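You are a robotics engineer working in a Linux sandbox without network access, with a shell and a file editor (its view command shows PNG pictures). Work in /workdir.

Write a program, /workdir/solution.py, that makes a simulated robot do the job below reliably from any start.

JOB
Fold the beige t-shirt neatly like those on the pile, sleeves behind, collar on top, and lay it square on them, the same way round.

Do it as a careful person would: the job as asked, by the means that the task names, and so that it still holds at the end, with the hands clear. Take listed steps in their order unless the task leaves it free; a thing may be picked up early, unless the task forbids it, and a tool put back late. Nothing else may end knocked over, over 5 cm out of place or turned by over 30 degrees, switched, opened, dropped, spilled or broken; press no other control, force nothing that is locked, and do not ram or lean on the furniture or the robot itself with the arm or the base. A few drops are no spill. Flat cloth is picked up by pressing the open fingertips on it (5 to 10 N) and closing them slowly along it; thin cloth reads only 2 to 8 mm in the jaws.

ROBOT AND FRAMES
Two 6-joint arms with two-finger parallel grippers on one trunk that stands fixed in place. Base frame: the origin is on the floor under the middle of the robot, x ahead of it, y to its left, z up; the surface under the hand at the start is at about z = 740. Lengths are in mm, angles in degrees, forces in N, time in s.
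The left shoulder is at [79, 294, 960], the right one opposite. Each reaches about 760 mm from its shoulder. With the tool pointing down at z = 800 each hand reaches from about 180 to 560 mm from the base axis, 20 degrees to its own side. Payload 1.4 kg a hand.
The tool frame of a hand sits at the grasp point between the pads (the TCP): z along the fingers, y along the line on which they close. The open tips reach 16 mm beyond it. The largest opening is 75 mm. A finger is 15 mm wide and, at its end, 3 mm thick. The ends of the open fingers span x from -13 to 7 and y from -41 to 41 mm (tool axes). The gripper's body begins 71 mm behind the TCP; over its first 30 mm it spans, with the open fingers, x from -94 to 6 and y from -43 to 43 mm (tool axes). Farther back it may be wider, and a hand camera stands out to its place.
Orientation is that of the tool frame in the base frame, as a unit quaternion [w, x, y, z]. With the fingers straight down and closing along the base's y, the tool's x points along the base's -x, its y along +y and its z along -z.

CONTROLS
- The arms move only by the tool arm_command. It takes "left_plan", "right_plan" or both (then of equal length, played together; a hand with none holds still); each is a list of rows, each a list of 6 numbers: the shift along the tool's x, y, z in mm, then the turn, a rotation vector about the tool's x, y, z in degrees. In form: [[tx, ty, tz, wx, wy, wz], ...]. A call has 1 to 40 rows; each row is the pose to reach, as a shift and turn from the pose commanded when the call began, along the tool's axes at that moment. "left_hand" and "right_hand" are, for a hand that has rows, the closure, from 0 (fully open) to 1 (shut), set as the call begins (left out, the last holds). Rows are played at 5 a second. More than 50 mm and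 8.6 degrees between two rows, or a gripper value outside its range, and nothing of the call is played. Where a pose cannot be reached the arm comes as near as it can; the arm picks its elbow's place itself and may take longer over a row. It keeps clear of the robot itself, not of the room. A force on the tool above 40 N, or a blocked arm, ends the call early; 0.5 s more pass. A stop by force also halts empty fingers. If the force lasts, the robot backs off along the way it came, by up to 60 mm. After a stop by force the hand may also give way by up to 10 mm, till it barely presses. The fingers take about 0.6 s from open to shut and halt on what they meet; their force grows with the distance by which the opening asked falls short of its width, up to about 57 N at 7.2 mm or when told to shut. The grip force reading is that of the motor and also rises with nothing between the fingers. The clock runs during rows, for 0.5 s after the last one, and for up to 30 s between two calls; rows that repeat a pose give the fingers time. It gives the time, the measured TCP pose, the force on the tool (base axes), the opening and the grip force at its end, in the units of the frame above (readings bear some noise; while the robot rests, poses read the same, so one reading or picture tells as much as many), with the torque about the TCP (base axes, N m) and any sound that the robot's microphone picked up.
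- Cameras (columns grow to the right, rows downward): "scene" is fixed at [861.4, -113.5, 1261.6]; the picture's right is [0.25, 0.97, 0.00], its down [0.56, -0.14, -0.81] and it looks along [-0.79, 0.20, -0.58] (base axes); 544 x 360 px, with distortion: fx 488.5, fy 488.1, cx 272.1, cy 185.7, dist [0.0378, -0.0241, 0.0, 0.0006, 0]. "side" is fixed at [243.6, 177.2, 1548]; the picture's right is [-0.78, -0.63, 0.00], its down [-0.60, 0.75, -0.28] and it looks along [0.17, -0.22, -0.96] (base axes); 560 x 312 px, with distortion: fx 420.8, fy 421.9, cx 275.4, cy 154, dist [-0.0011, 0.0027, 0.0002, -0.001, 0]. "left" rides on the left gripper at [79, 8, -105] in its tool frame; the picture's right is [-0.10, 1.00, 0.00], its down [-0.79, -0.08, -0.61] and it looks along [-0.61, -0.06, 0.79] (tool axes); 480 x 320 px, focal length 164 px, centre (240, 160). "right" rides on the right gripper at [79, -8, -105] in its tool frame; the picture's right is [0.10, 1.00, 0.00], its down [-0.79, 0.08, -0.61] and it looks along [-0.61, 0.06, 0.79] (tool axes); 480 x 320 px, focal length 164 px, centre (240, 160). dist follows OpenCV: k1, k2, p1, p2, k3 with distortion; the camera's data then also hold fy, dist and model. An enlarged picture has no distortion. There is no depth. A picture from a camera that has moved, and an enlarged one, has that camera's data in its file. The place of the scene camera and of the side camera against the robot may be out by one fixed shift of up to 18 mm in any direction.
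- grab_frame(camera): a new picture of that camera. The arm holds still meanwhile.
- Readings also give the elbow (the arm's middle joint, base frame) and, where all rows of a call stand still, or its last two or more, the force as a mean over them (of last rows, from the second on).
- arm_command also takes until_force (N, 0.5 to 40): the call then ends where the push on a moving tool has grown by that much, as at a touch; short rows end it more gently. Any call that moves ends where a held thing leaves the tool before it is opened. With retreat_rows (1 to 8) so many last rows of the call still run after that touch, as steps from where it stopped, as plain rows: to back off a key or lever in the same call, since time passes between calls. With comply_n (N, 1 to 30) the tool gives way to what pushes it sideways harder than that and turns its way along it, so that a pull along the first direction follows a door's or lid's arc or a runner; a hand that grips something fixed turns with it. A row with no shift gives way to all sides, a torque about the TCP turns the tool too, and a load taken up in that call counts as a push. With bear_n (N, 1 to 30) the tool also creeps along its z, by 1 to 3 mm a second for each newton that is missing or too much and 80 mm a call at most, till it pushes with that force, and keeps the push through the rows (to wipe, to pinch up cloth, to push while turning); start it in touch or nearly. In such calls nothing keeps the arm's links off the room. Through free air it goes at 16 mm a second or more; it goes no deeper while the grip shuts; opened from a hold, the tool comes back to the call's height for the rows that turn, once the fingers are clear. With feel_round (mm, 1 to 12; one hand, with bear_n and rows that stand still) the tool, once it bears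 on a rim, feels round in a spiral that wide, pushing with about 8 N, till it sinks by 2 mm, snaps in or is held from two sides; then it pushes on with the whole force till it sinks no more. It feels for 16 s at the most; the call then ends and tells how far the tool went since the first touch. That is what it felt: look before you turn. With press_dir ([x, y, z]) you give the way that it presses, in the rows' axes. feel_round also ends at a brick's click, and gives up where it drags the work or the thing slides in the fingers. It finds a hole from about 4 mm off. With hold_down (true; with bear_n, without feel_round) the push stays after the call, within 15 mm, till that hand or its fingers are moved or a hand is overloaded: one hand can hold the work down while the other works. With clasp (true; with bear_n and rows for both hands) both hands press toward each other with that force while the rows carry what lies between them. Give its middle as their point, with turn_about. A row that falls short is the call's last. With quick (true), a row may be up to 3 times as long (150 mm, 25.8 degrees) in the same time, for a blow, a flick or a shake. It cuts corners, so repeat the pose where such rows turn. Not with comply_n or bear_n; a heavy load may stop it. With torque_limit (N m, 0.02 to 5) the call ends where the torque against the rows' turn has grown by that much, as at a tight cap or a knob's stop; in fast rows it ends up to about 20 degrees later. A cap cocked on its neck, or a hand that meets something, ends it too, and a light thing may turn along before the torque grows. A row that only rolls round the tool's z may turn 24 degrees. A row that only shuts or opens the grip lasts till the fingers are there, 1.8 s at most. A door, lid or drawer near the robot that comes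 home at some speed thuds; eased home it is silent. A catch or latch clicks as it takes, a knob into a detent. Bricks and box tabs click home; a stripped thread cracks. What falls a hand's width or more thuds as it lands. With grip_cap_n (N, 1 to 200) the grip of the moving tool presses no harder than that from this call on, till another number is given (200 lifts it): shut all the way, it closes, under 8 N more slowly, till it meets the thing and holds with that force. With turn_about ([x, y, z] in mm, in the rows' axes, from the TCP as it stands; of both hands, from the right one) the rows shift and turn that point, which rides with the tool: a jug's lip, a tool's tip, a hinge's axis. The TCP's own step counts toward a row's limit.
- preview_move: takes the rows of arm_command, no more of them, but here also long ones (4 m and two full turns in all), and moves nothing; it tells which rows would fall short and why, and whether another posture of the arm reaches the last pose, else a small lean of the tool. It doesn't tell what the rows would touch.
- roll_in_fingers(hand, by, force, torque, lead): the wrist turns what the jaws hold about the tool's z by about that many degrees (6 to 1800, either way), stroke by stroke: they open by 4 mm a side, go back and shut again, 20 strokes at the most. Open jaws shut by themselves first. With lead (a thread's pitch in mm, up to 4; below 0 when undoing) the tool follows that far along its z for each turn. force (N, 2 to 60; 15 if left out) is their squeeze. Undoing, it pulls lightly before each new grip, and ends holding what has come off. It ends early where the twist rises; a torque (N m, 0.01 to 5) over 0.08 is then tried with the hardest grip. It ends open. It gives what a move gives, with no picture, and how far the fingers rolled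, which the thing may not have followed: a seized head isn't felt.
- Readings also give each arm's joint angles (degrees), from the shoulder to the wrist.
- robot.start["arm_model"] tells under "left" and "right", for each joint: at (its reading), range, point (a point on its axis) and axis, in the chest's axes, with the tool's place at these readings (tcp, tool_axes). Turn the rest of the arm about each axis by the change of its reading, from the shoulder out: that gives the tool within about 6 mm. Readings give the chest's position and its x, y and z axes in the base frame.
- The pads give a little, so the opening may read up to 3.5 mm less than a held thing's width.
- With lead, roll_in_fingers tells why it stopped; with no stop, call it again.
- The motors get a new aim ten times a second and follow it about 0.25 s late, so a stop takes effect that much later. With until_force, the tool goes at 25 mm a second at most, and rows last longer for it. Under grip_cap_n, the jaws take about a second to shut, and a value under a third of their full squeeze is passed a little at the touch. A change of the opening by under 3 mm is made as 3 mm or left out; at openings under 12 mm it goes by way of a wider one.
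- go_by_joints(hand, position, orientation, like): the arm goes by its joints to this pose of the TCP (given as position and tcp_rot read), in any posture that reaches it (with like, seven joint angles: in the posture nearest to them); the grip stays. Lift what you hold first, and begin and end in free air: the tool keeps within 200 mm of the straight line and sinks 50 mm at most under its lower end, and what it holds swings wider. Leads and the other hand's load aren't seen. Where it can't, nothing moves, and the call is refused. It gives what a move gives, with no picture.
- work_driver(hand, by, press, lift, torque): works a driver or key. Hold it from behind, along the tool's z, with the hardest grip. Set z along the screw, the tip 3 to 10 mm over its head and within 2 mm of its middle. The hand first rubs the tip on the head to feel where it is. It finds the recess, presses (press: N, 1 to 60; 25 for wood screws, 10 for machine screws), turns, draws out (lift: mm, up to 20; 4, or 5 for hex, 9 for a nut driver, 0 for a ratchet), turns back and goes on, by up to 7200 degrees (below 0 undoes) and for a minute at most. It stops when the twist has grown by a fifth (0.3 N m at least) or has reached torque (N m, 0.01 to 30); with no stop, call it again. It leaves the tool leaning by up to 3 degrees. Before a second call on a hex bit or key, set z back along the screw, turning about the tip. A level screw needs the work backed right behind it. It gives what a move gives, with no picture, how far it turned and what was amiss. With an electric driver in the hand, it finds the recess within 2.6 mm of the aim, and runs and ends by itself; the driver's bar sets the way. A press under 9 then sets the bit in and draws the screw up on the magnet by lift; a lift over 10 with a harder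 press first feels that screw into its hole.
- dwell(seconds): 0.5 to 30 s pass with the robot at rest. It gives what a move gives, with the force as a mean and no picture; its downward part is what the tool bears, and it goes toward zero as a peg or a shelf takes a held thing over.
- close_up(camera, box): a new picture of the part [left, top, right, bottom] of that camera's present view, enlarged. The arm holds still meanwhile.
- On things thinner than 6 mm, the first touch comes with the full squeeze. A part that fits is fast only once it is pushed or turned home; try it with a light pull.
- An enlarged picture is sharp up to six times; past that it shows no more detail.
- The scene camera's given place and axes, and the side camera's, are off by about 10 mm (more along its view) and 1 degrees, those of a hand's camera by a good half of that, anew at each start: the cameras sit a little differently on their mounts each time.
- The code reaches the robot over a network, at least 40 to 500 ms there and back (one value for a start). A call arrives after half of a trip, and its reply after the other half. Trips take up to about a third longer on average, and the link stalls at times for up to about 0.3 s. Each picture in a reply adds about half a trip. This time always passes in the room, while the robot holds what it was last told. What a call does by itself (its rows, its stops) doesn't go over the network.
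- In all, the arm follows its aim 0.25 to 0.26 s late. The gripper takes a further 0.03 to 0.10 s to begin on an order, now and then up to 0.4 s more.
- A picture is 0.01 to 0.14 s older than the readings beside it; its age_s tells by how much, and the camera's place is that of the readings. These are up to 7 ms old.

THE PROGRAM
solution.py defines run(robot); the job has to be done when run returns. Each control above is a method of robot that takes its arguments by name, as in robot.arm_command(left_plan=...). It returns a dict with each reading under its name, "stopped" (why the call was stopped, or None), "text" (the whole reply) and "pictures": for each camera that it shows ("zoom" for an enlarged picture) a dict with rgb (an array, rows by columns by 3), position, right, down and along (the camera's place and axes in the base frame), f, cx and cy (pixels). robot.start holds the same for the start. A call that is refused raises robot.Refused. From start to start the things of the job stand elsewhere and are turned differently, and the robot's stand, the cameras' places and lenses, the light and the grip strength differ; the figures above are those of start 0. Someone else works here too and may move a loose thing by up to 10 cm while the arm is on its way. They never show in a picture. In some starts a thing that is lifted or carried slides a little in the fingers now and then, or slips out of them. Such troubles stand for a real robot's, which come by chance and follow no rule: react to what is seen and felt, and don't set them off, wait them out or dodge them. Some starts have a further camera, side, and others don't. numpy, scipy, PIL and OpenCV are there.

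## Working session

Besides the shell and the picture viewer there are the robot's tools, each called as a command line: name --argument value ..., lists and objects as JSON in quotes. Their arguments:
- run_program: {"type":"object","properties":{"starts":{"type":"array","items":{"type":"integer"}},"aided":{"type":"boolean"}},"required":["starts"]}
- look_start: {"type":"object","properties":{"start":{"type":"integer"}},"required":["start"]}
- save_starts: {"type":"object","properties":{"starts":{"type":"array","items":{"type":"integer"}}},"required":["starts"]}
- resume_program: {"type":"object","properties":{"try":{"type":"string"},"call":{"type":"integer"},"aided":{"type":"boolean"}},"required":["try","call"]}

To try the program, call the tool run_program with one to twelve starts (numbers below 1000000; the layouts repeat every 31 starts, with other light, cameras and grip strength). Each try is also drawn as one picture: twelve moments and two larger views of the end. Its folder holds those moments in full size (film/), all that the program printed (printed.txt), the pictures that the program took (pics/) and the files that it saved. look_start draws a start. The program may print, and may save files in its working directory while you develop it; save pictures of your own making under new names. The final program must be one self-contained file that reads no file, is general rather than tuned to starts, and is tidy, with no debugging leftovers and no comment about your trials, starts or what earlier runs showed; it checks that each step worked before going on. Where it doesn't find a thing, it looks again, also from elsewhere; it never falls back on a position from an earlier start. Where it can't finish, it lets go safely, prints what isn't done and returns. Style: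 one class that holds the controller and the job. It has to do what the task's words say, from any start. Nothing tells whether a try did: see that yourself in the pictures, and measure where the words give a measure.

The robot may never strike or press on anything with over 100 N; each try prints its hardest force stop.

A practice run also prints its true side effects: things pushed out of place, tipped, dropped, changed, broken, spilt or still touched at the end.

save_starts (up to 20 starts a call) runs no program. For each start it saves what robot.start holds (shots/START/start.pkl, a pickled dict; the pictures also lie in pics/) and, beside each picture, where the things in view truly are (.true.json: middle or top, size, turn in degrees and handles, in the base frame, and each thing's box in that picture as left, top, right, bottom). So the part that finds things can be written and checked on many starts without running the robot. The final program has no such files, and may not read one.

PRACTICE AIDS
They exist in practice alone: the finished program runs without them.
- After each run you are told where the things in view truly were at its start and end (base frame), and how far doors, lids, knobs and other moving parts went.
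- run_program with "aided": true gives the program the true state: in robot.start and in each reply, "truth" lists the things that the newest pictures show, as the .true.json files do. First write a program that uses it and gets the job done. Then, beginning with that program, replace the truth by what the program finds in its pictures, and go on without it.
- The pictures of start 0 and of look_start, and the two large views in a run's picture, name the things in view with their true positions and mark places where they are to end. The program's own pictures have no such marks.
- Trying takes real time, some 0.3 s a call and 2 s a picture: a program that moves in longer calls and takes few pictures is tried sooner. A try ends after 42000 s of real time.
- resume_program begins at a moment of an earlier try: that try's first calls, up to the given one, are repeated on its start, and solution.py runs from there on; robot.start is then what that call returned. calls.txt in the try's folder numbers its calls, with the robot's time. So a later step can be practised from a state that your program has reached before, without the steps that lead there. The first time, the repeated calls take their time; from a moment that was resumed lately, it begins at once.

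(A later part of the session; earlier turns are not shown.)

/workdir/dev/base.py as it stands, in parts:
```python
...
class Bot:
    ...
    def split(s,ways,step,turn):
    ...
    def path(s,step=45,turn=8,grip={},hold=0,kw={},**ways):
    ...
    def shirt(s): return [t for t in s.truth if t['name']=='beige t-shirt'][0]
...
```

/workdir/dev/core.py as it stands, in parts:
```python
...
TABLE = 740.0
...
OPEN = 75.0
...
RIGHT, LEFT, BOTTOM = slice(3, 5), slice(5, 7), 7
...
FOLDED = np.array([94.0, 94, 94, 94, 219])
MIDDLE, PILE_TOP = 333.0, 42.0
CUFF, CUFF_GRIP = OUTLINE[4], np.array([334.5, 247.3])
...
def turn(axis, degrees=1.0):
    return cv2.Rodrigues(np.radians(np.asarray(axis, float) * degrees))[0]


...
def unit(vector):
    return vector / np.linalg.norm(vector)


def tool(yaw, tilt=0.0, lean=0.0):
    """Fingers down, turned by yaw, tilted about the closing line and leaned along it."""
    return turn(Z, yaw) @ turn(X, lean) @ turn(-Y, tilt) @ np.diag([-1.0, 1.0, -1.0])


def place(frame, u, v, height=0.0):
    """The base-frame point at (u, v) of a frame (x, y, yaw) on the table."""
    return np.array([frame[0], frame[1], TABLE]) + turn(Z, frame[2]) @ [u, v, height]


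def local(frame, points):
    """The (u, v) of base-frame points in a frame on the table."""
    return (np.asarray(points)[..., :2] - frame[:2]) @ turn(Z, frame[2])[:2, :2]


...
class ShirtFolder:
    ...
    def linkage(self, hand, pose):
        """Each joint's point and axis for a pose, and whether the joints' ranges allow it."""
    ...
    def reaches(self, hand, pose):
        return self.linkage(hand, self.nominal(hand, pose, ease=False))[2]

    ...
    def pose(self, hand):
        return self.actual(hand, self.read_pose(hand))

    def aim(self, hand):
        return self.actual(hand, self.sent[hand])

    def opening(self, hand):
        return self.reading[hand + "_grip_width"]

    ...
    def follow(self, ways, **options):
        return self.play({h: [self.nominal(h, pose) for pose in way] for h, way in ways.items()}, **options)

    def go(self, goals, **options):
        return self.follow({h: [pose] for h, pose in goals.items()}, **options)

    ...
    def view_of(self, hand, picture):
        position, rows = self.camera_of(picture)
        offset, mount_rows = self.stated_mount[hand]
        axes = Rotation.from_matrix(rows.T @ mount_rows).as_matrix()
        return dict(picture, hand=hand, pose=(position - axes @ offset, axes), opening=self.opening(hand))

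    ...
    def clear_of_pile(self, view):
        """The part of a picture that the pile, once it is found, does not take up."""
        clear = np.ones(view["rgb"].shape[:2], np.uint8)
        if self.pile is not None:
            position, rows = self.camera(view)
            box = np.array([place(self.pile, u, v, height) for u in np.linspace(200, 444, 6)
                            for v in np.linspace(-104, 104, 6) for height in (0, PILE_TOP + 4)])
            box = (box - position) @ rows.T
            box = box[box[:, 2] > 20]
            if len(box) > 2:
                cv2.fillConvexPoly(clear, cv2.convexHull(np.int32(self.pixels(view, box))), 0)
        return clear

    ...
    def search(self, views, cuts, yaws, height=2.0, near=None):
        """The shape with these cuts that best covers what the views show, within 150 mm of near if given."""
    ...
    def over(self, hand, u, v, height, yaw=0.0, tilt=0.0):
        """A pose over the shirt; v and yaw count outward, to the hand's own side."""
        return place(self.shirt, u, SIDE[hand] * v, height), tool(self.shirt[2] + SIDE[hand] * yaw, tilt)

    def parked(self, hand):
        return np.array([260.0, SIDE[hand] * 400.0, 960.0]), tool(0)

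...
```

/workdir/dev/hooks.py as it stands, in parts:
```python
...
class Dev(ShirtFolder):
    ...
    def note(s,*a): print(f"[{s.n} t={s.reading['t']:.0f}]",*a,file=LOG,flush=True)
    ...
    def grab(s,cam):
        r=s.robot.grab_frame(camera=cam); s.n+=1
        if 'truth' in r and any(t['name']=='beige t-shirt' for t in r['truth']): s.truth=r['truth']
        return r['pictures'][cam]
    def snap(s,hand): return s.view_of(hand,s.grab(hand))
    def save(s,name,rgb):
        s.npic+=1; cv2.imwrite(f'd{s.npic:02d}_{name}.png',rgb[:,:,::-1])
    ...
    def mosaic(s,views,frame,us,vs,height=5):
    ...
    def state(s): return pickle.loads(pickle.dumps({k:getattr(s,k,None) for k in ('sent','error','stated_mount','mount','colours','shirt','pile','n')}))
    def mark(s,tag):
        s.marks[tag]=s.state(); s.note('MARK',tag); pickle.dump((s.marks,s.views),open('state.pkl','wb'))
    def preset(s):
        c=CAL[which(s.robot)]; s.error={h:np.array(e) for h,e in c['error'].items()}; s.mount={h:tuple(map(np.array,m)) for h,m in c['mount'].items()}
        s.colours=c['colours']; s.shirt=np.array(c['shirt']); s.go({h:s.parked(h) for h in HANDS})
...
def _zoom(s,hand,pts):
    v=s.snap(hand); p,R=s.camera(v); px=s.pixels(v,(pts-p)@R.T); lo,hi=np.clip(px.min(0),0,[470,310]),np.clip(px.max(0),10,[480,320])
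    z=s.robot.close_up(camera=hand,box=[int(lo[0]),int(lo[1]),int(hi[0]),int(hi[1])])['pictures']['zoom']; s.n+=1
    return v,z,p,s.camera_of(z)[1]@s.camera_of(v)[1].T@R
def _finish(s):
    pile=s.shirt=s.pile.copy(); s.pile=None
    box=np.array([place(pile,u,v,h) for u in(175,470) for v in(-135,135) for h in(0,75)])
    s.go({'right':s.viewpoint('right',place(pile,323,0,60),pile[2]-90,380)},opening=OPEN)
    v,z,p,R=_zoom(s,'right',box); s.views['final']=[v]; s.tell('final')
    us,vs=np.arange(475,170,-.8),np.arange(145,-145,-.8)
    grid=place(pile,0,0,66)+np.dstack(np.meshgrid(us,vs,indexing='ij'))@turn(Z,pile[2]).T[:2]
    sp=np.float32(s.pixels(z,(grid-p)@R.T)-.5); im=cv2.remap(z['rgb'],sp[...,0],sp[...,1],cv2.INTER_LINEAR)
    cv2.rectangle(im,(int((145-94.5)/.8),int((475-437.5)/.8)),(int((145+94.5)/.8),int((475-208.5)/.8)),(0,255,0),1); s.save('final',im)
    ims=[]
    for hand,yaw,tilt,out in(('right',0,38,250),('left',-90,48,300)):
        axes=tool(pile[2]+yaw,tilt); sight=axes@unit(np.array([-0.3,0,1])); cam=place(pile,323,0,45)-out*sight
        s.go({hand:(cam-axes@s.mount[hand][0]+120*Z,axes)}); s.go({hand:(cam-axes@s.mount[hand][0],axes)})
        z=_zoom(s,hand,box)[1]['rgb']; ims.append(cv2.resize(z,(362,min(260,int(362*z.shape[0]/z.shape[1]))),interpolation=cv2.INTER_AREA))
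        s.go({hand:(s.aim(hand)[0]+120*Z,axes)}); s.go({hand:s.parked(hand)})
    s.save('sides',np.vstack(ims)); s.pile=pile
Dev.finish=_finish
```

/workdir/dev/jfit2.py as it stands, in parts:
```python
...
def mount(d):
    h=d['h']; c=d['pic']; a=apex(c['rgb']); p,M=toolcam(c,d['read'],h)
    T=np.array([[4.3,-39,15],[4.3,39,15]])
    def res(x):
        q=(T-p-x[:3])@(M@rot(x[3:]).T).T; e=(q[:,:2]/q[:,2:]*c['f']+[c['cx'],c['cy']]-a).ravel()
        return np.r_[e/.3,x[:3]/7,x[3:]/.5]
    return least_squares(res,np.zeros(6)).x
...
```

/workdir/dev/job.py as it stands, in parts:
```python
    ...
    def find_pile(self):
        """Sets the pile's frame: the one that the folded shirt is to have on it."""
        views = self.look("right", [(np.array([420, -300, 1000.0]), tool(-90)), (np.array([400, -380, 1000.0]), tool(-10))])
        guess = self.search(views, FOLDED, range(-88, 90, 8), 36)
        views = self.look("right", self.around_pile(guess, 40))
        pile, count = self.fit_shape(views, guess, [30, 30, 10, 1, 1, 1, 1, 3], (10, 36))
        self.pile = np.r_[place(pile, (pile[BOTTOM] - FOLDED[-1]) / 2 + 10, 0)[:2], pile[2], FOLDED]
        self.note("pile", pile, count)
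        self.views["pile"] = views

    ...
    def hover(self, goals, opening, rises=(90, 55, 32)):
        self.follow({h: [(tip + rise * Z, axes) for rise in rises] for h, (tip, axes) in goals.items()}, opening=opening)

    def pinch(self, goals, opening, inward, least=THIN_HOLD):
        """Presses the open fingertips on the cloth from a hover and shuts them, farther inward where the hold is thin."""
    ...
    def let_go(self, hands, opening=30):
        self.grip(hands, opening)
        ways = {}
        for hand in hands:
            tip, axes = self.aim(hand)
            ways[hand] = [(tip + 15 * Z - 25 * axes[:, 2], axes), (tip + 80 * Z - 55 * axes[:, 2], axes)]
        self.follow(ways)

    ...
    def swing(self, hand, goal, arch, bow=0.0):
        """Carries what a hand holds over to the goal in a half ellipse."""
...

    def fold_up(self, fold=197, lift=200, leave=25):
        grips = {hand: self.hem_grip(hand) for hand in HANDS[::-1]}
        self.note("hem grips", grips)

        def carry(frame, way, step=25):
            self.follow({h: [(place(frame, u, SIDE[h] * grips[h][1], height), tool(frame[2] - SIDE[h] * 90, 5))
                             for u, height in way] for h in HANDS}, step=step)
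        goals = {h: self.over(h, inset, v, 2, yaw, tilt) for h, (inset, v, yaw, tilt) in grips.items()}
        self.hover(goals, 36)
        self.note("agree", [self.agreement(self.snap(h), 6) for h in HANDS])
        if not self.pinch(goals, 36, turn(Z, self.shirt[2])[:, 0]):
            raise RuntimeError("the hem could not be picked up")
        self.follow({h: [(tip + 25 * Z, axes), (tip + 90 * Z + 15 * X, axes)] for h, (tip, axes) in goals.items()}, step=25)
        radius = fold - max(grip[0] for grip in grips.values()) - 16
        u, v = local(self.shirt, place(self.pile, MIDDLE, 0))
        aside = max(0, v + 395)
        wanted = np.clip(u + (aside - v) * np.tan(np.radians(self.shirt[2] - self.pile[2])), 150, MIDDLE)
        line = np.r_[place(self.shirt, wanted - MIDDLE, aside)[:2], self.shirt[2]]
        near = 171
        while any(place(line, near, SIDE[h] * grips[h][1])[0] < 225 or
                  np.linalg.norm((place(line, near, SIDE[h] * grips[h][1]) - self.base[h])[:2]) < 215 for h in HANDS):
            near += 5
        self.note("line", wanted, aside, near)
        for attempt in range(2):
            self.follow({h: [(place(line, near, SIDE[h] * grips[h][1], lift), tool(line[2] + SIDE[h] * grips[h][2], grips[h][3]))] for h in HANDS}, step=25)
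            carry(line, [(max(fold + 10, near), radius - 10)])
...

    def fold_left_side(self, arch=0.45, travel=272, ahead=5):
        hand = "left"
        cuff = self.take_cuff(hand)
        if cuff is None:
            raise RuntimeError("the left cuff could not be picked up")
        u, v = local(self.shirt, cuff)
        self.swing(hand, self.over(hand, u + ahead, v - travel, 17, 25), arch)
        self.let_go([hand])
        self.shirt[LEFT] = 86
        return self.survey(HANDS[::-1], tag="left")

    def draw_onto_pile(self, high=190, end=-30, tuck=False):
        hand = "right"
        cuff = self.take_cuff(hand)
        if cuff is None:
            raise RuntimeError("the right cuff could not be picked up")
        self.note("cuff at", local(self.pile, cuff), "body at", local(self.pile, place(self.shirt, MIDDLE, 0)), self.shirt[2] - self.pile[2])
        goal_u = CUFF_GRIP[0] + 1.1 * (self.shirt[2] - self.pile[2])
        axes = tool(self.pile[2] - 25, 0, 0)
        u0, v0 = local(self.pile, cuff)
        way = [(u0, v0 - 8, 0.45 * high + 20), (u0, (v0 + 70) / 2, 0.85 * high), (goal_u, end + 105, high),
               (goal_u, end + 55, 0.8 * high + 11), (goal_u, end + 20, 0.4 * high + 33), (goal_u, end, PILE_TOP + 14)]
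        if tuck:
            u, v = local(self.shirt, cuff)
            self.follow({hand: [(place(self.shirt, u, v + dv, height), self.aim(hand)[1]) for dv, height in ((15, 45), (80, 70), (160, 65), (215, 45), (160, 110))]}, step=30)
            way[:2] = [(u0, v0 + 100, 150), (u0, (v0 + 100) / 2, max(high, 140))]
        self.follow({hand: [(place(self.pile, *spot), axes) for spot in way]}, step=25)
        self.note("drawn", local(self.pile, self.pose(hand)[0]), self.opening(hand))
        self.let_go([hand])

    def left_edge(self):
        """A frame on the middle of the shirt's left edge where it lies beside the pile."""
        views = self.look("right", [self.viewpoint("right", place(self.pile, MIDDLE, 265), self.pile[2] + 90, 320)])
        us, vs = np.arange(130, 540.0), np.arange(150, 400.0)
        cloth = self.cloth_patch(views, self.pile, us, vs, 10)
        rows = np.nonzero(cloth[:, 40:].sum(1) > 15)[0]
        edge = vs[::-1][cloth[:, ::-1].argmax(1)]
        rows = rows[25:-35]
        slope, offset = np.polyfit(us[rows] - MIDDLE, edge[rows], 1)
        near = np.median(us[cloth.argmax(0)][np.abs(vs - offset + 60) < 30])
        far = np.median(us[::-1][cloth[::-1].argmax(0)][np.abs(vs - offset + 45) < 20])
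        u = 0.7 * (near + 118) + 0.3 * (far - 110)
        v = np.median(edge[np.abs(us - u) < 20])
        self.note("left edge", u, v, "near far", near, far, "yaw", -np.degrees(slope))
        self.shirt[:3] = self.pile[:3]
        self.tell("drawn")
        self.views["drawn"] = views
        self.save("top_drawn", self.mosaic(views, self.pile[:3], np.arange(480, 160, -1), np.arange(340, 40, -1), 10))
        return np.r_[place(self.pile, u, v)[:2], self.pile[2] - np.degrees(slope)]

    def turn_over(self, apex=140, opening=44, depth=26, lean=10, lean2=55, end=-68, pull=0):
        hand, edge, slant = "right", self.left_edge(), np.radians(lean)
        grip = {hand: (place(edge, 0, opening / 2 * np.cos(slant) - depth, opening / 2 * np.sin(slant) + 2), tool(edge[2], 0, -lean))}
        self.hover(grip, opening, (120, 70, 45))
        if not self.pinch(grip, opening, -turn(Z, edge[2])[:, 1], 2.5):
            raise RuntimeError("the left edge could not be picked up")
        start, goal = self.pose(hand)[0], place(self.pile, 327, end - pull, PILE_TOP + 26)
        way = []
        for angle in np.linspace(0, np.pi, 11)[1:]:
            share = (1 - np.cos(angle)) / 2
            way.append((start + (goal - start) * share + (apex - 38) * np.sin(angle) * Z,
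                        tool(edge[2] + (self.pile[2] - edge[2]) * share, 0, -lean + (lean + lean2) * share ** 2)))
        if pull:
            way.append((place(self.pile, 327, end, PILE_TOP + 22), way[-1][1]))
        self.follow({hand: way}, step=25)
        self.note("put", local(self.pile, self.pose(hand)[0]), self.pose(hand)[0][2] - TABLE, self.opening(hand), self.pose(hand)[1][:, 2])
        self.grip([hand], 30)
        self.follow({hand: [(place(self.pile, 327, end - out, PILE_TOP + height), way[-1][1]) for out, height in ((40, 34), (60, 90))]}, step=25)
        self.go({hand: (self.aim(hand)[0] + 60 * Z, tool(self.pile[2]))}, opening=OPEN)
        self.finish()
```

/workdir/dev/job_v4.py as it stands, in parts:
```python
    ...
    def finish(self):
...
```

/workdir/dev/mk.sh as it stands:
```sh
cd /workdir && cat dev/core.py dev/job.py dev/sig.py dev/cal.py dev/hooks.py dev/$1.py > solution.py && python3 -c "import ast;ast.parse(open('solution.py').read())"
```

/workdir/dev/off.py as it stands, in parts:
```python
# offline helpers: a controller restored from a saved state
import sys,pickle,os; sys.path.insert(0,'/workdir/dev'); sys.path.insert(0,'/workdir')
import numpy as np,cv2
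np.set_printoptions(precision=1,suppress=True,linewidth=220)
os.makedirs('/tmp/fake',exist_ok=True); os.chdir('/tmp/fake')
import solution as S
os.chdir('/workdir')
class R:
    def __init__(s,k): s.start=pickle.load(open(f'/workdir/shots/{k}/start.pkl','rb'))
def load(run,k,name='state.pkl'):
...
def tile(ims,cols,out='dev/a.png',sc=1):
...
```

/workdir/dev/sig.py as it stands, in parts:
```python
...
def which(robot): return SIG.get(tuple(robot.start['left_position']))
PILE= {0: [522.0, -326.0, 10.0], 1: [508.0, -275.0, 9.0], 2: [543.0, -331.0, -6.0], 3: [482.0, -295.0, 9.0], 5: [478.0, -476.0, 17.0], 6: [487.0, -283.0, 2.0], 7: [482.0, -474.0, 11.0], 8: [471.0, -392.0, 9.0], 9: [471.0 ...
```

View /workdir/dev/a.png

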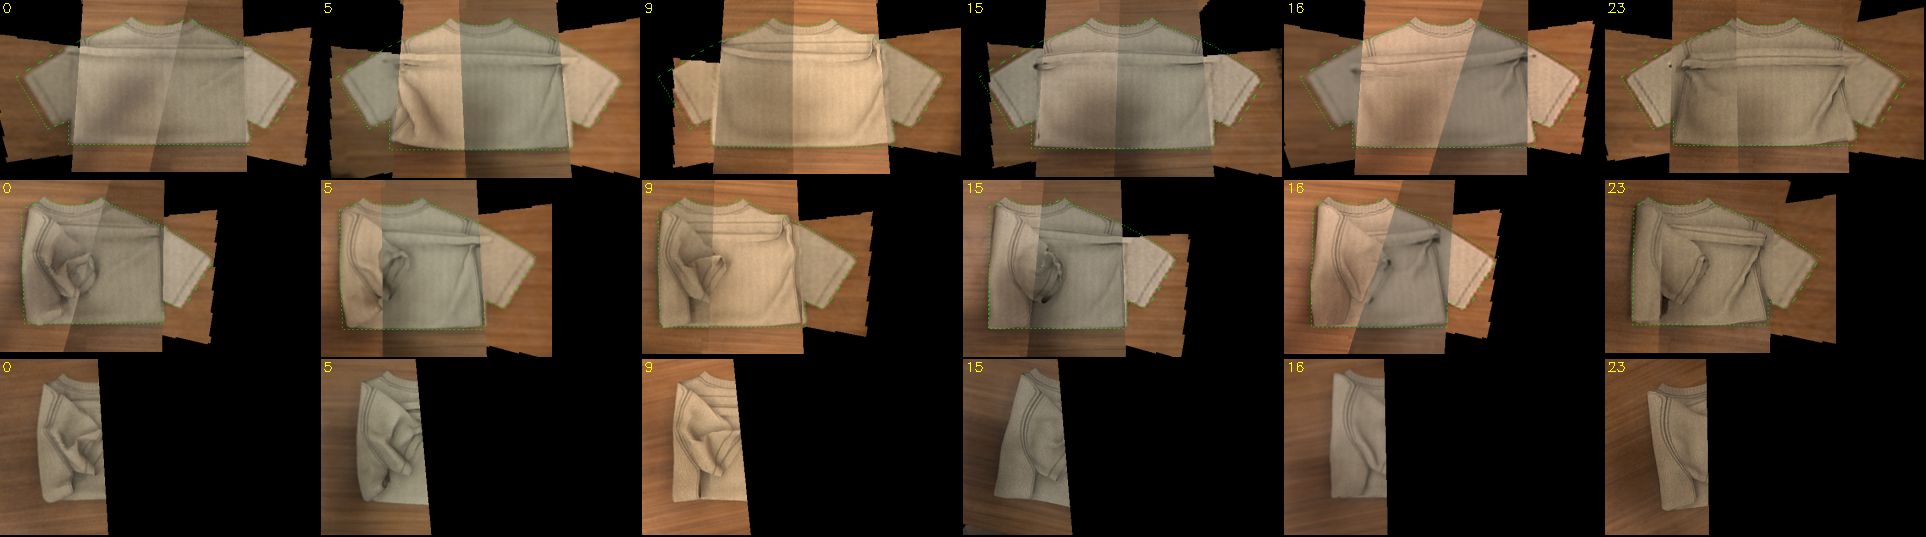

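```bash
cd /workdir; python3 - <<'E'
import sys,re,ast; sys.path.insert(0,'/workdir/dev')
from off import *
A=[];B=[]
for k in [0,1,3,5,6,9,15,16,22,23,25,27]:
    log=open(f'runs/021_start{k}/log.txt').read(); f=lambda s:[float(x) for x in s.split()]
    m=re.search(r'cuff at \[(.*?)\] body at \[(.*?)\] (\S+)',log); p0,y0,t0=f(m[1]),f(m[2]),float(m[3]); p1=f(re.search(r'\] drawn \[(.*?)\]',log)[1])
    m=re.search(r'left edge (\S+) (\S+) near far (\S+) (\S+) yaw (\S+)',log); y1,v1,t1=float(m[1]),float(m[2]),-float(m[5])
    print(k,'p0',p0,'y0',y0,round(t0),'p1',p1,'y1',round(y1),v1,round(t1)); A.append([1,y0[0]-333,t0,p1[0]-334-1.1*t0]);B.append([y1-327,t1])
A,B=np.array(A),np.array(B); np.set_printoptions(precision=2)
c=np.linalg.lstsq(A[:,:3],B,rcond=None)[0]; print(c.T,(A[:,:3]@c-B).T)
from sig import PILE
b=S.Dev(R(0))
for k,(x,y,a) in sorted(PILE.items()):
    P=np.r_[S.place(np.r_[x,y,a],-323,0)[:2],a]; out=[]
    for lean in(45,55,65):
        ok=[t for t in range(-30,55,5) if all(b.linkage('right',(S.place(P,327,v,h),S.tool(a,t,lean)))[2] for v,h in((-68,64),(-90,68)))]
        out.append((ok[0],ok[-1]) if ok else None)
    ok=[t for t in range(-30,55,5) if b.linkage('right',(S.place(P,327,262,5),S.tool(a,t,-10)))[2]]
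    print(k,a,out,'pinch',ok[0],ok[-1],end=' | ' if k%2==0 else '\n')
E
grep -E "shut|cuff|drawn|put" runs/021_start9/log.txt | cut -c1-170; ls runs/021_start9/film
```

```text
0 p0 [358.8, 167.2] y0 [329.5, 410.0] 8 p1 [342.7, -28.9] y1 340 273.0 0
1 p0 [375.1, 182.1] y0 [326.5, 427.0] 11 p1 [348.6, -54.0] y1 348 250.0 -4
3 p0 [379.7, 178.5] y0 [346.1, 421.7] 8 p1 [345.9, -28.4] y1 346 263.0 -4
5 p0 [338.1, 170.5] y0 [340.2, 411.8] -1 p1 [336.3, -53.2] y1 338 276.0 -1
6 p0 [403.1, 214.3] y0 [332.8, 447.6] 18 p1 [356.3, -27.1] y1 350 259.0 -1
9 p0 [392.8, 180.6] y0 [328.2, 411.4] 16 p1 [345.8, -51.6] y1 341 284.0 -1
15 p0 [331.5, 155.8] y0 [382.1, 389.2] -12 p1 [323.1, -27.7] y1 342 264.5 -13
16 p0 [376.8, 202.8] y0 [323.4, 440.2] 14 p1 [350.5, -51.7] y1 345 255.0 -1
22 p0 [438.9, 250.1] y0 [348.0, 475.8] 21 p1 [357.1, -25.0] y1 374 281.0 -10
23 p0 [343.8, 230.2] y0 [223.5, 440.7] 30 p1 [369.6, -52.5] y1 324 253.0 8
25 p0 [347.0, 171.4] y0 [351.1, 416.1] -1 p1 [335.0, -27.4] y1 334 256.0 -4
27 p0 [385.4, 209.1] y0 [322.4, 439.1] 15 p1 [351.5, -55.0] y1 348 264.0 -3
[[ 5.7   0.43  1.23]
 [-2.36 -0.14 -0.08]] [[ 0.9  -4.04  2.56 -3.02  4.24  8.86 -3.57  0.85 -8.11 -2.05  4.33 -0.95]
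 [-2.82  1.48 -0.94 -2.77 -2.74 -1.61  4.29 -1.22  3.56  2.15 -0.35  0.97]]
0 10.0 [(30, 50), (35, 50), (40, 50)] pinch 5 50 | 1 9.0 [(20, 50), (25, 50), (30, 50)] pinch 10 50
2 -6.0 [(20, 50), (20, 50), (25, 50)] pinch 30 50 | 3 9.0 [(15, 50), (25, 50), (30, 50)] pinch 5 50
4 -4 [(45, 50), (45, 50), (50, 50)] pinch 5 50 | 5 17.0 [None, None, None] pinch -25 50
6 2.0 [(10, 50), (15, 50), (20, 50)] pinch 15 50 | 7 11.0 [(50, 50), None, None] pinch -20 50
8 9.0 [(30, 50), (40, 50), (45, 50)] pinch -15 50 | 9 4.0 [(25, 50), (30, 50), (40, 50)] pinch -5 50
10 7.0 [(25, 50), (30, 50), (40, 50)] pinch -10 50 | 11 19.0 [(35, 50), (45, 50), (50, 50)] pinch -10 50
12 19.0 [(40, 50), (50, 50), None] pinch -15 50 | 13 24.0 [None, None, None] pinch -25 50
14 16.0 [(35, 50), (40, 50), (50, 50)] pinch -20 50 | 15 28.0 [None, None, None] pinch -25 50
16 5.0 [(30, 50), (35, 50), (40, 50)] pinch 15 50 | 17 26.0 [(40, 50), (50, 50), None] pinch -20 50
18 5.0 [(45, 50), (50, 50), None] pinch -10 50 | 19 18.0 [(50, 50), (50, 50), None] pinch -5 50
20 8.0 [(25, 50), (30, 50), (35, 50)] pinch 0 50 | 21 3.0 [(25, 50), (30, 50), (35, 50)] pinch 0 50
22 -2.0 [(40, 50), (50, 50), (50, 50)] pinch -10 50 | 23 -10.0 [(35, 50), (40, 50), (40, 50)] pinch 20 50
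24 9.0 [(30, 50), (35, 50), (40, 50)] pinch 0 50 | 25 20.0 [(40, 50), (45, 50), (50, 50)] pinch 5 50
26 11.0 [(30, 50), (40, 50), (45, 50)] pinch -15 50 | 27 3.0 [(35, 50), (40, 50), (45, 50)] pinch 20 50
28 7.0 [(40, 50), (45, 50), (50, 50)] pinch 0 50 | 29 18.0 [(40, 50), (45, 50), (50, 50)] pinch -10 50
30 29.0 [None, None, None] pinch -30 50 | [19 t=39] shut {'left': (array([-0.3,  3.5,  3.6]), 2.2), 'right': (array([3.8, 2.3, 2.4]), 2.1)}
[24 t=44] TRUTH lifted hemR,hemL,cuffL,cuffR [[167, -157], [173, 154], [367, 247], [366, -254]] neck [453, -3] top 177.0
[28 t=49] TRUTH lifted hemR,hemL,cuffL,cuffR [[223, -162], [224, 147], [365, 248], [366, -253]] neck [452, -2] top 177.0
[39 t=73] TRUTH half hemR,hemL,cuffL,cuffR [[425, -136], [419, 150], [368, 246], [363, -255]] neck [452, -6] top 27.0
[41 t=76] cuff [ 1.6 -5.7] 6233
[44 t=81] shut {'left': (array([-4.3, -0.3, -0.3]), 1.5)}
[53 t=103] TRUTH left hemR,hemL,cuffL,cuffR [[423, -136], [420, 68], [354, -18], [358, -255]] neck [451, -6] top 42.0
[55 t=106] cuff [-1.3  7.7] 5638
[58 t=115] shut {'right': (array([-2.4,  4.1,  1.8]), 6.5)}
[58 t=115] cuff at [392.8 180.6] body at [328.2 411.4] 15.582574454582964
[60 t=125] drawn [345.8 -51.6] 2.7
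[62 t=128] MARK drawn
[64 t=132] TRUTH drawn hemR,hemL,cuffL,cuffR [[429, 129], [434, 252], [369, 169], [377, -49]] neck [465, 177] top 76.0
[67 t=140] shut {'right': (array([ -2.3, -11.4,  -0.6]), 5.1)}
[68 t=146] put [335.5 -72. ] 66.84321603589694 4.6 [ 0.2  0.7 -0.7]
[74 t=154] TRUTH final hemR,hemL,cuffL,cuffR [[433, 61], [421, -70], [367, -3], [374, -67]] neck [454, 2] top 78.0
00_0s.png
01_13s.png
02_33s.png
03_44s.png
04_55s.png
05_67s.png
06_85s.png
07_99s.png
08_115s.png
09_132s.png
10_158s.png
11_176s.png
```

View /workdir/runs/021_start9/film.png

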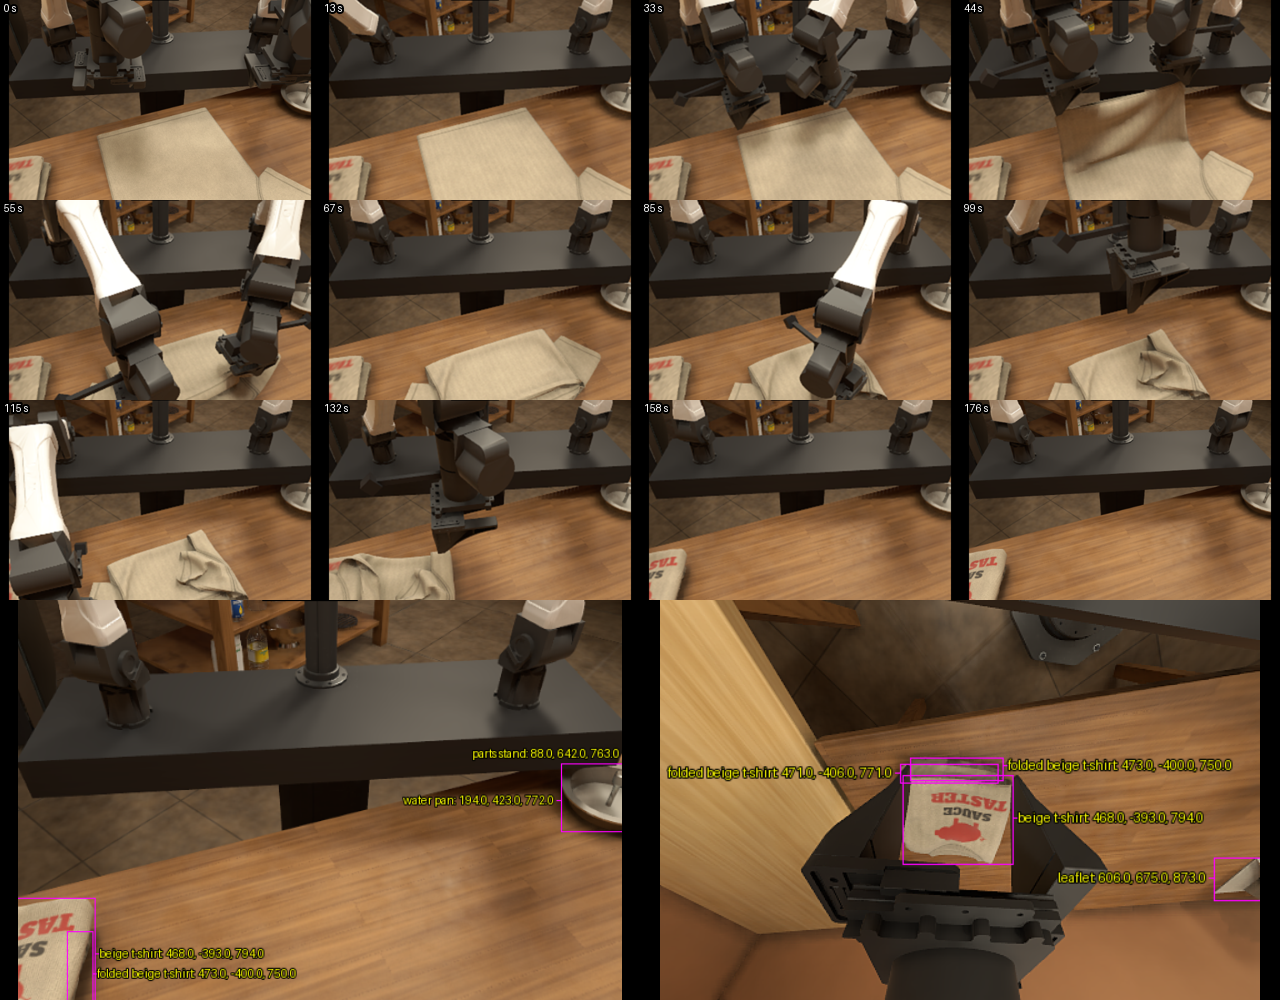

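```bash
cd /workdir; ls runs/021_start9/pics | tail -32 | tr '\n' ' '; sed -n 53,72p runs/021_start9/calls.txt | cut -c1-150; python3 - <<'E'
import sys; sys.path.insert(0,'/workdir/dev')
from off import *
ims=[]
for k in (22,23,9,5):
    marks,views=pickle.load(open(f'runs/021_start{k}/state.pkl','rb')); b=S.Dev(R(k)); b.__dict__.update(marks['start'])
    im=b.mosaic(views['pile'],b.shirt[:3],np.arange(700,-150,-2.5),np.arange(-200,-1000,-2.5),0)
    for v in(-400,-500,-600,-700,-800): im[::6,int((-200-v)/2.5)]=255
    ims.append(im)
tile(ims,4)
E
```

```text
036_left.json 036_left.png 039_right.json 039_right.png 040_left.json 040_left.png 050_right.json 050_right.png 054_left.json 054_left.png 058_left.json 058_left.png 069_left.json 069_left.png 073_right.json 073_right.png 077_right.json 077_right.png 089_right.json 089_right.png 100_right.json 100_right.png 101_zoom.json 101_zoom.png 105_right.json 105_right.png 106_zoom.json 106_zoom.png 112_left.json 112_left.png 113_zoom.json 113_zoom.png 53 91.6 s arm_command
54 91.9 s grab_frame
55 95.0 s arm_command
56 98.6 s arm_command
57 98.9 s grab_frame
58 102.7 s arm_command
59 105.7 s arm_command
60 105.9 s grab_frame
61 107.3 s arm_command
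62 109.1 s arm_command
63 115.3 s arm_command
64 119.3 s arm_command
65 124.8 s arm_command
66 126.2 s arm_command
67 127.9 s arm_command
68 131.9 s arm_command
69 132.2 s grab_frame
70 136.1 s arm_command
71 138.3 s arm_command
72 140.1 s arm_command
```

View /workdir/dev/a.png

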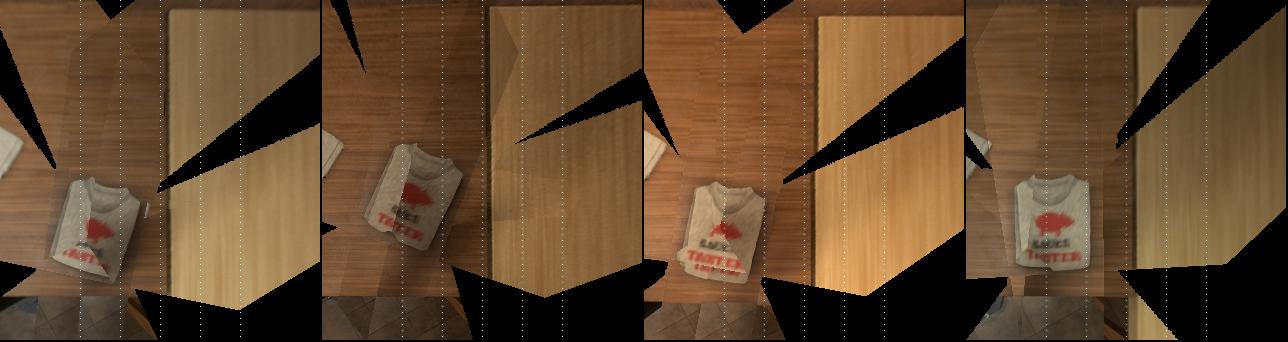

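```bash
cd /workdir; python3 - <<'E'
import sys,json; sys.path.insert(0,'/workdir/dev')
from off import *
k=9; marks,views=pickle.load(open(f'runs/021_start{k}/state.pkl','rb')); b=S.Dev(R(k)); b.__dict__.update(marks['start']); ims=[]
vs=[views['pile'][1],views['half'][0],views['left'][1]]
for n in('077','089'):
    j=json.load(open(f'runs/021_start9/pics/{n}_right.json')); j['rgb']=cv2.imread(f'runs/021_start9/pics/{n}_right.png')[:,:,::-1].copy(); v=b.view_of('right',j); v['opening']=75; vs.append(v)
for v in vs+views['final']:
    im=b.mosaic([v],b.pile[:3],np.arange(480,160,-1),np.arange(200,-140,-1),42); cv2.rectangle(im,(200-94,480-438),(294,480-209),(0,255,0),1); ims.append(im)
tile(ims,6)
E
grep -h "pressed" runs/021_start9/log.txt | cut -c1-200
```

```text
[18 t=37] pressed {'left': (array([-2. ,  0.5,  3.2]), [0.0, 1.5, 10.4]), 'right': (array([-1.7, -0.2,  2.4]), [-2.8, -1.3, 12.8])}
[43 t=79] pressed {'left': (array([-6.4,  1.3,  0.1]), [-1.6, 2.2, 10.0])}
[57 t=109] pressed {'right': (array([-1.2, -1. ,  1.7]), [-1.2, -1.4, 9.9])}
[66 t=138] pressed {'right': (array([-1.7, -0. , -3.5]), [0.2, 0.6, 8.9])}
```

View /workdir/dev/a.png

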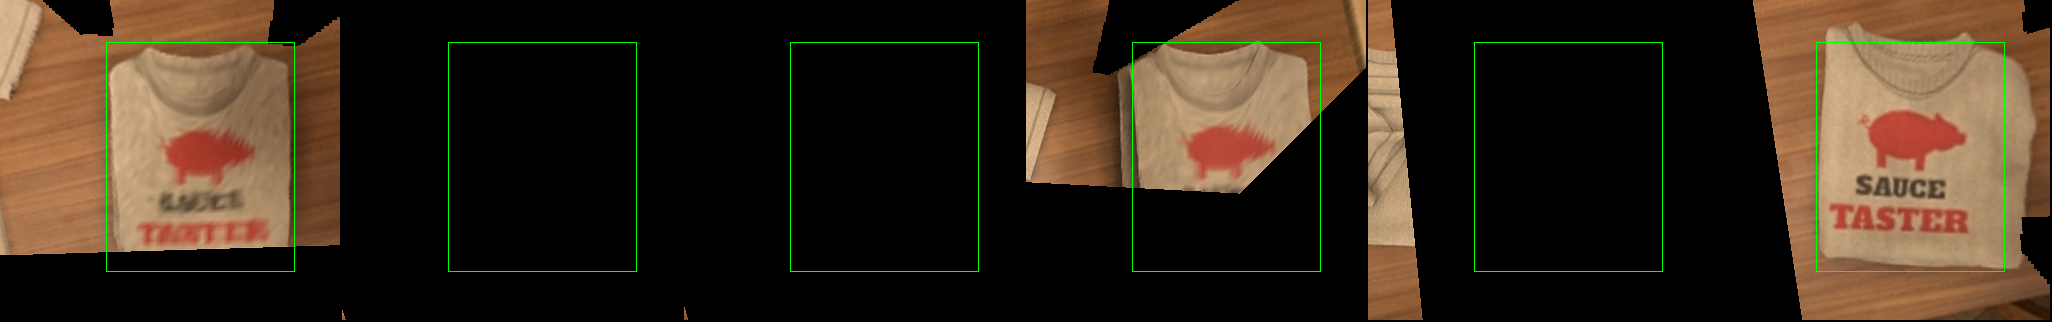

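```bash
cd /workdir; python3 - <<'E'
s=open('dev/job.py').read()
s=s.replace("(pile[BOTTOM] - FOLDED[-1]) / 2 + 10","(pile[BOTTOM] - FOLDED[-1]) / 2 + 18")
s=s.replace("def fold_up(self, fold=197, lift=200, leave=25)","def fold_up(self, fold=190, lift=200, leave=28)")
s=s.replace('''        u, v = local(self.shirt, place(self.pile, MIDDLE, 0))
        aside = max(0, v + 395)
        wanted = np.clip(u + (aside - v) * np.tan(np.radians(self.shirt[2] - self.pile[2])), 150, MIDDLE)
''','''        u, v = local(self.shirt, place(self.pile, self.run_up(), 0))
        aside = max(0, v + 395)
        wanted = np.clip(u + (aside - v) * np.tan(np.radians(self.shirt[2] - self.pile[2])), 155, MIDDLE)
''')
s=s.replace('''    def fold_up(''','''    def run_up(self):
        """The u in the pile's frame from which the shirt's middle, drawn by its cuff, comes in square."""
        return 320 - 1.4 * (self.shirt[2] - self.pile[2])

    def fold_up(''')
s=s.replace("goal_u = CUFF_GRIP[0] + 1.1 * (self.shirt[2] - self.pile[2])","goal_u = CUFF_GRIP[0] - 0.24 * (local(self.pile, place(self.shirt, MIDDLE, 0))[0] - self.run_up())")
s=s.replace('''    def fold_left_side(self, arch=0.45, travel=272, ahead=5):''','''    def fold_left_side(self, arch=0.45, travel=268, ahead=5, yaw=-25, sweep=25):''')
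s=s.replace('''        self.swing(hand, self.over(hand, u + ahead, v - travel, 17, 25), arch)
        self.let_go([hand])
''','''        self.swing(hand, self.over(hand, u + ahead, v - travel, 19, yaw), arch)
        self.grip([hand], 30)
        self.follow({hand: [self.over(hand, u + ahead - 0.4 * sweep, v - travel - sweep, height, yaw) for height in (24, 100)]}, step=25)
''')
s=s.replace('''"yaw", -np.degrees(slope))''','''"yaw", np.degrees(slope))''').replace("self.pile[2] - np.degrees(slope)]","self.pile[2] + np.degrees(slope)]")
s=s.replace("u = 0.7 * (near + 118) + 0.3 * (far - 110)","u = 0.7 * (near + 116) + 0.3 * (far - 118)")
i=s.index("    def turn_over(")
s=s[:i]+'''    def turn_over(self, apex=140, opening=44, depth=26, lean=10, tilt=30, end=-64, pull=18):
        hand, edge, slant = "right", self.left_edge(), np.radians(lean)
        spot = place(edge, 0, opening / 2 * np.cos(slant) - depth, opening / 2 * np.sin(slant) + 2)
        tilt = next(t for t in range(tilt, 46, 3) if self.reaches(hand, (spot - 12 * Z, tool(edge[2], t, -lean))))
        grip = {hand: (spot, tool(edge[2], tilt, -lean))}
        self.hover(grip, opening, (120, 70, 45))
        if not self.pinch(grip, opening, -turn(Z, edge[2])[:, 1], 2.0):
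            raise RuntimeError("the left edge could not be picked up")
        start, goal = self.pose(hand)[0], place(self.pile, 320, end - pull, PILE_TOP + 28)

        def leaning(tip, yaw, most):
            return tip, next(axes for angle in np.arange(most, -40, -2.5)
                             if self.reaches(hand, (tip, axes := tool(yaw, tilt, angle))))
        way = []
        for angle in np.linspace(0, np.pi, 11)[1:]:
            share = (1 - np.cos(angle)) / 2
            way.append(leaning(start + (goal - start) * share + (apex - 38) * np.sin(angle) * Z,
                               edge[2] + (self.pile[2] - edge[2]) * share, (lean + 50) * share ** 2 - lean))
        way.append(leaning(place(self.pile, 320, end, PILE_TOP + 26), self.pile[2], 50))
        self.follow({hand: way}, step=25)
        self.note("put", local(self.pile, self.pose(hand)[0]), self.pose(hand)[0][2] - TABLE, self.opening(hand), tilt,
                  np.degrees(np.arcsin(self.pose(hand)[1][2, 1])))
        self.go({hand: (way[-1][0] + 5 * Z, way[-1][1])}, opening=26, hold=1)
        self.follow({hand: [(place(self.pile, 320, end - out, PILE_TOP + height), way[-1][1]) for out, height in ((40, 35), (60, 90))]}, step=25)
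        self.go({hand: (self.aim(hand)[0] + 60 * Z, tool(self.pile[2]))}, opening=OPEN)
        self.finish()
'''
open('dev/job.py','w').write(s)
s=open('dev/core.py').read().replace("np.linspace(200, 444, 6)","np.linspace(192, 436, 6)"); open('dev/core.py','w').write(s)
s=open('dev/hooks.py').read()
s=s.replace("        return r['pictures'][cam]","""        P=[t['centre'][:2] for t in r.get('truth',[]) if t['name'].startswith('folded') and t['centre'][2]>765]
        if P and P!=getattr(s,'P',None): s.P=P; s.note('PILEAT',P)
        return r['pictures'][cam]""")
s=s.replace("475-437.5","475-429.5").replace("475-208.5","475-200.5").replace("place(pile,323,0,60)","place(pile,315,0,60)").replace("np.arange(475,170,-.8)","np.arange(475,165,-.8)")
i=s.index("    ims=[]\n    for hand,yaw"); j=s.index("Dev.finish=")
s=s[:i]+"""    axes=tool(pile[2],38); sight=axes@unit(np.array([-0.1,0,1])); cam=place(pile,315,0,45)-250*sight
    s.go({'right':(cam-axes@s.mount['right'][0]+120*Z,axes)}); s.go({'right':(cam-axes@s.mount['right'][0]+15*Z,axes)})
    z=_zoom(s,'right',np.array([place(pile,u,v,h) for u in(205,430) for v in(-112,112) for h in(10,75)]))[1]['rgb'][::-1,::-1]
    z=cv2.resize(z,(362,int(362*z.shape[0]/z.shape[1])),interpolation=cv2.INTER_AREA); s.save('sides',z[-150:])
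    s.go({'right':(s.aim('right')[0]+120*Z,axes)}); s.go({'right':s.parked('right')}); s.pile=pile
"""+s[j:]
open('dev/hooks.py','w').write(s)
E
cat > dev/e19.py <<'E'
def run(robot):
    b=Dev(robot); b.preset(); b.find_pile(); b.go({'right':b.parked('right')}); b.mark('start')
    i=[0,1,3,5,6,9,15,16,22,23,25,27].index(which(robot))
    flip=dict(apex=[125,150][i%2],tilt=[30,30,9][i%3]); side=dict(yaw=[-25,0][(i//2)%2],arch=[.45,.65][(i//4+i)%2])
    b.note('VARIANT',side,flip)
    try:
        b.fold_up(); b.mark('half')
        b.fold_left_side(**side); b.mark('left')
        b.draw_onto_pile(); b.mark('drawn')
        b.turn_over(**flip); b.mark('end')
    except Exception as e:
        import traceback; b.note(traceback.format_exc())
E
cat > dev/e0.py <<'E'
def run(robot):
    b=Dev(robot); b.preset(); b.find_pile(); b.go({'right':b.parked('right')})
    b.left_edge=lambda: np.r_[place(b.pile,324,262)[:2],b.pile[2]]
    b.fold_left_side(); b.turn_over(tilt=9); b.turn_over()
E
sh dev/mk.sh e0; for k in 0 5 6 15 22 23 27; do python3 dev/fake.py $k | grep -E "put|UNREACH|Error|swung" | cut -c1-120; done; sh dev/mk.sh e19
```

```text
[18 t=28] swung [340.2 -22.3] 19 3
[30 t=53] put [320. -64.] 68.000076059491 3 9 15.000002847442746
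[46 t=78] put [320. -64.] 68.00006055345239 3 30 49.999999410158054
[18 t=28] swung [337.9 -17.3] 19 3
[30 t=52] put [320. -64.] 67.99941606989637 3 9 -5.000114382720921
[46 t=76] put [320. -64.] 67.99921616579832 3 30 12.499984911502898
[18 t=28] swung [342.  -19.3] 19 3
[30 t=53] put [320. -64.] 67.99930727609865 3 18 49.999692481446026
[46 t=79] put [320. -64.] 67.99915744263865 3 30 49.99974101765649
[18 t=27] swung [332.8 -12.1] 19 3
[30 t=52] put [320. -64.] 67.99996891909939 3 9 1.085241216896122e-05
[46 t=76] put [320. -64.] 67.99991761573744 3 30 17.499992539743218
[18 t=28] swung [331.4 -22. ] 19 3
[30 t=53] put [320. -64.] 67.99992339013966 3 9 10.000126622038849
[46 t=77] put [320. -64.] 68.0000493624774 3 30 37.50004729759267
[18 t=28] swung [331.5 -31.2] 19 3
[30 t=53] put [320. -64.] 68.00000657405656 3 15 7.50001948803256
[46 t=78] put [320. -64.] 67.99998637092517 3 30 44.99999280212747
[18 t=28] swung [328.8 -28.1] 19 3
[30 t=53] put [320. -64.] 67.99990972075534 3 21 20.000013003696154
[46 t=79] put [320. -64.] 68.0000080836138 3 30 45.00001289569031
```

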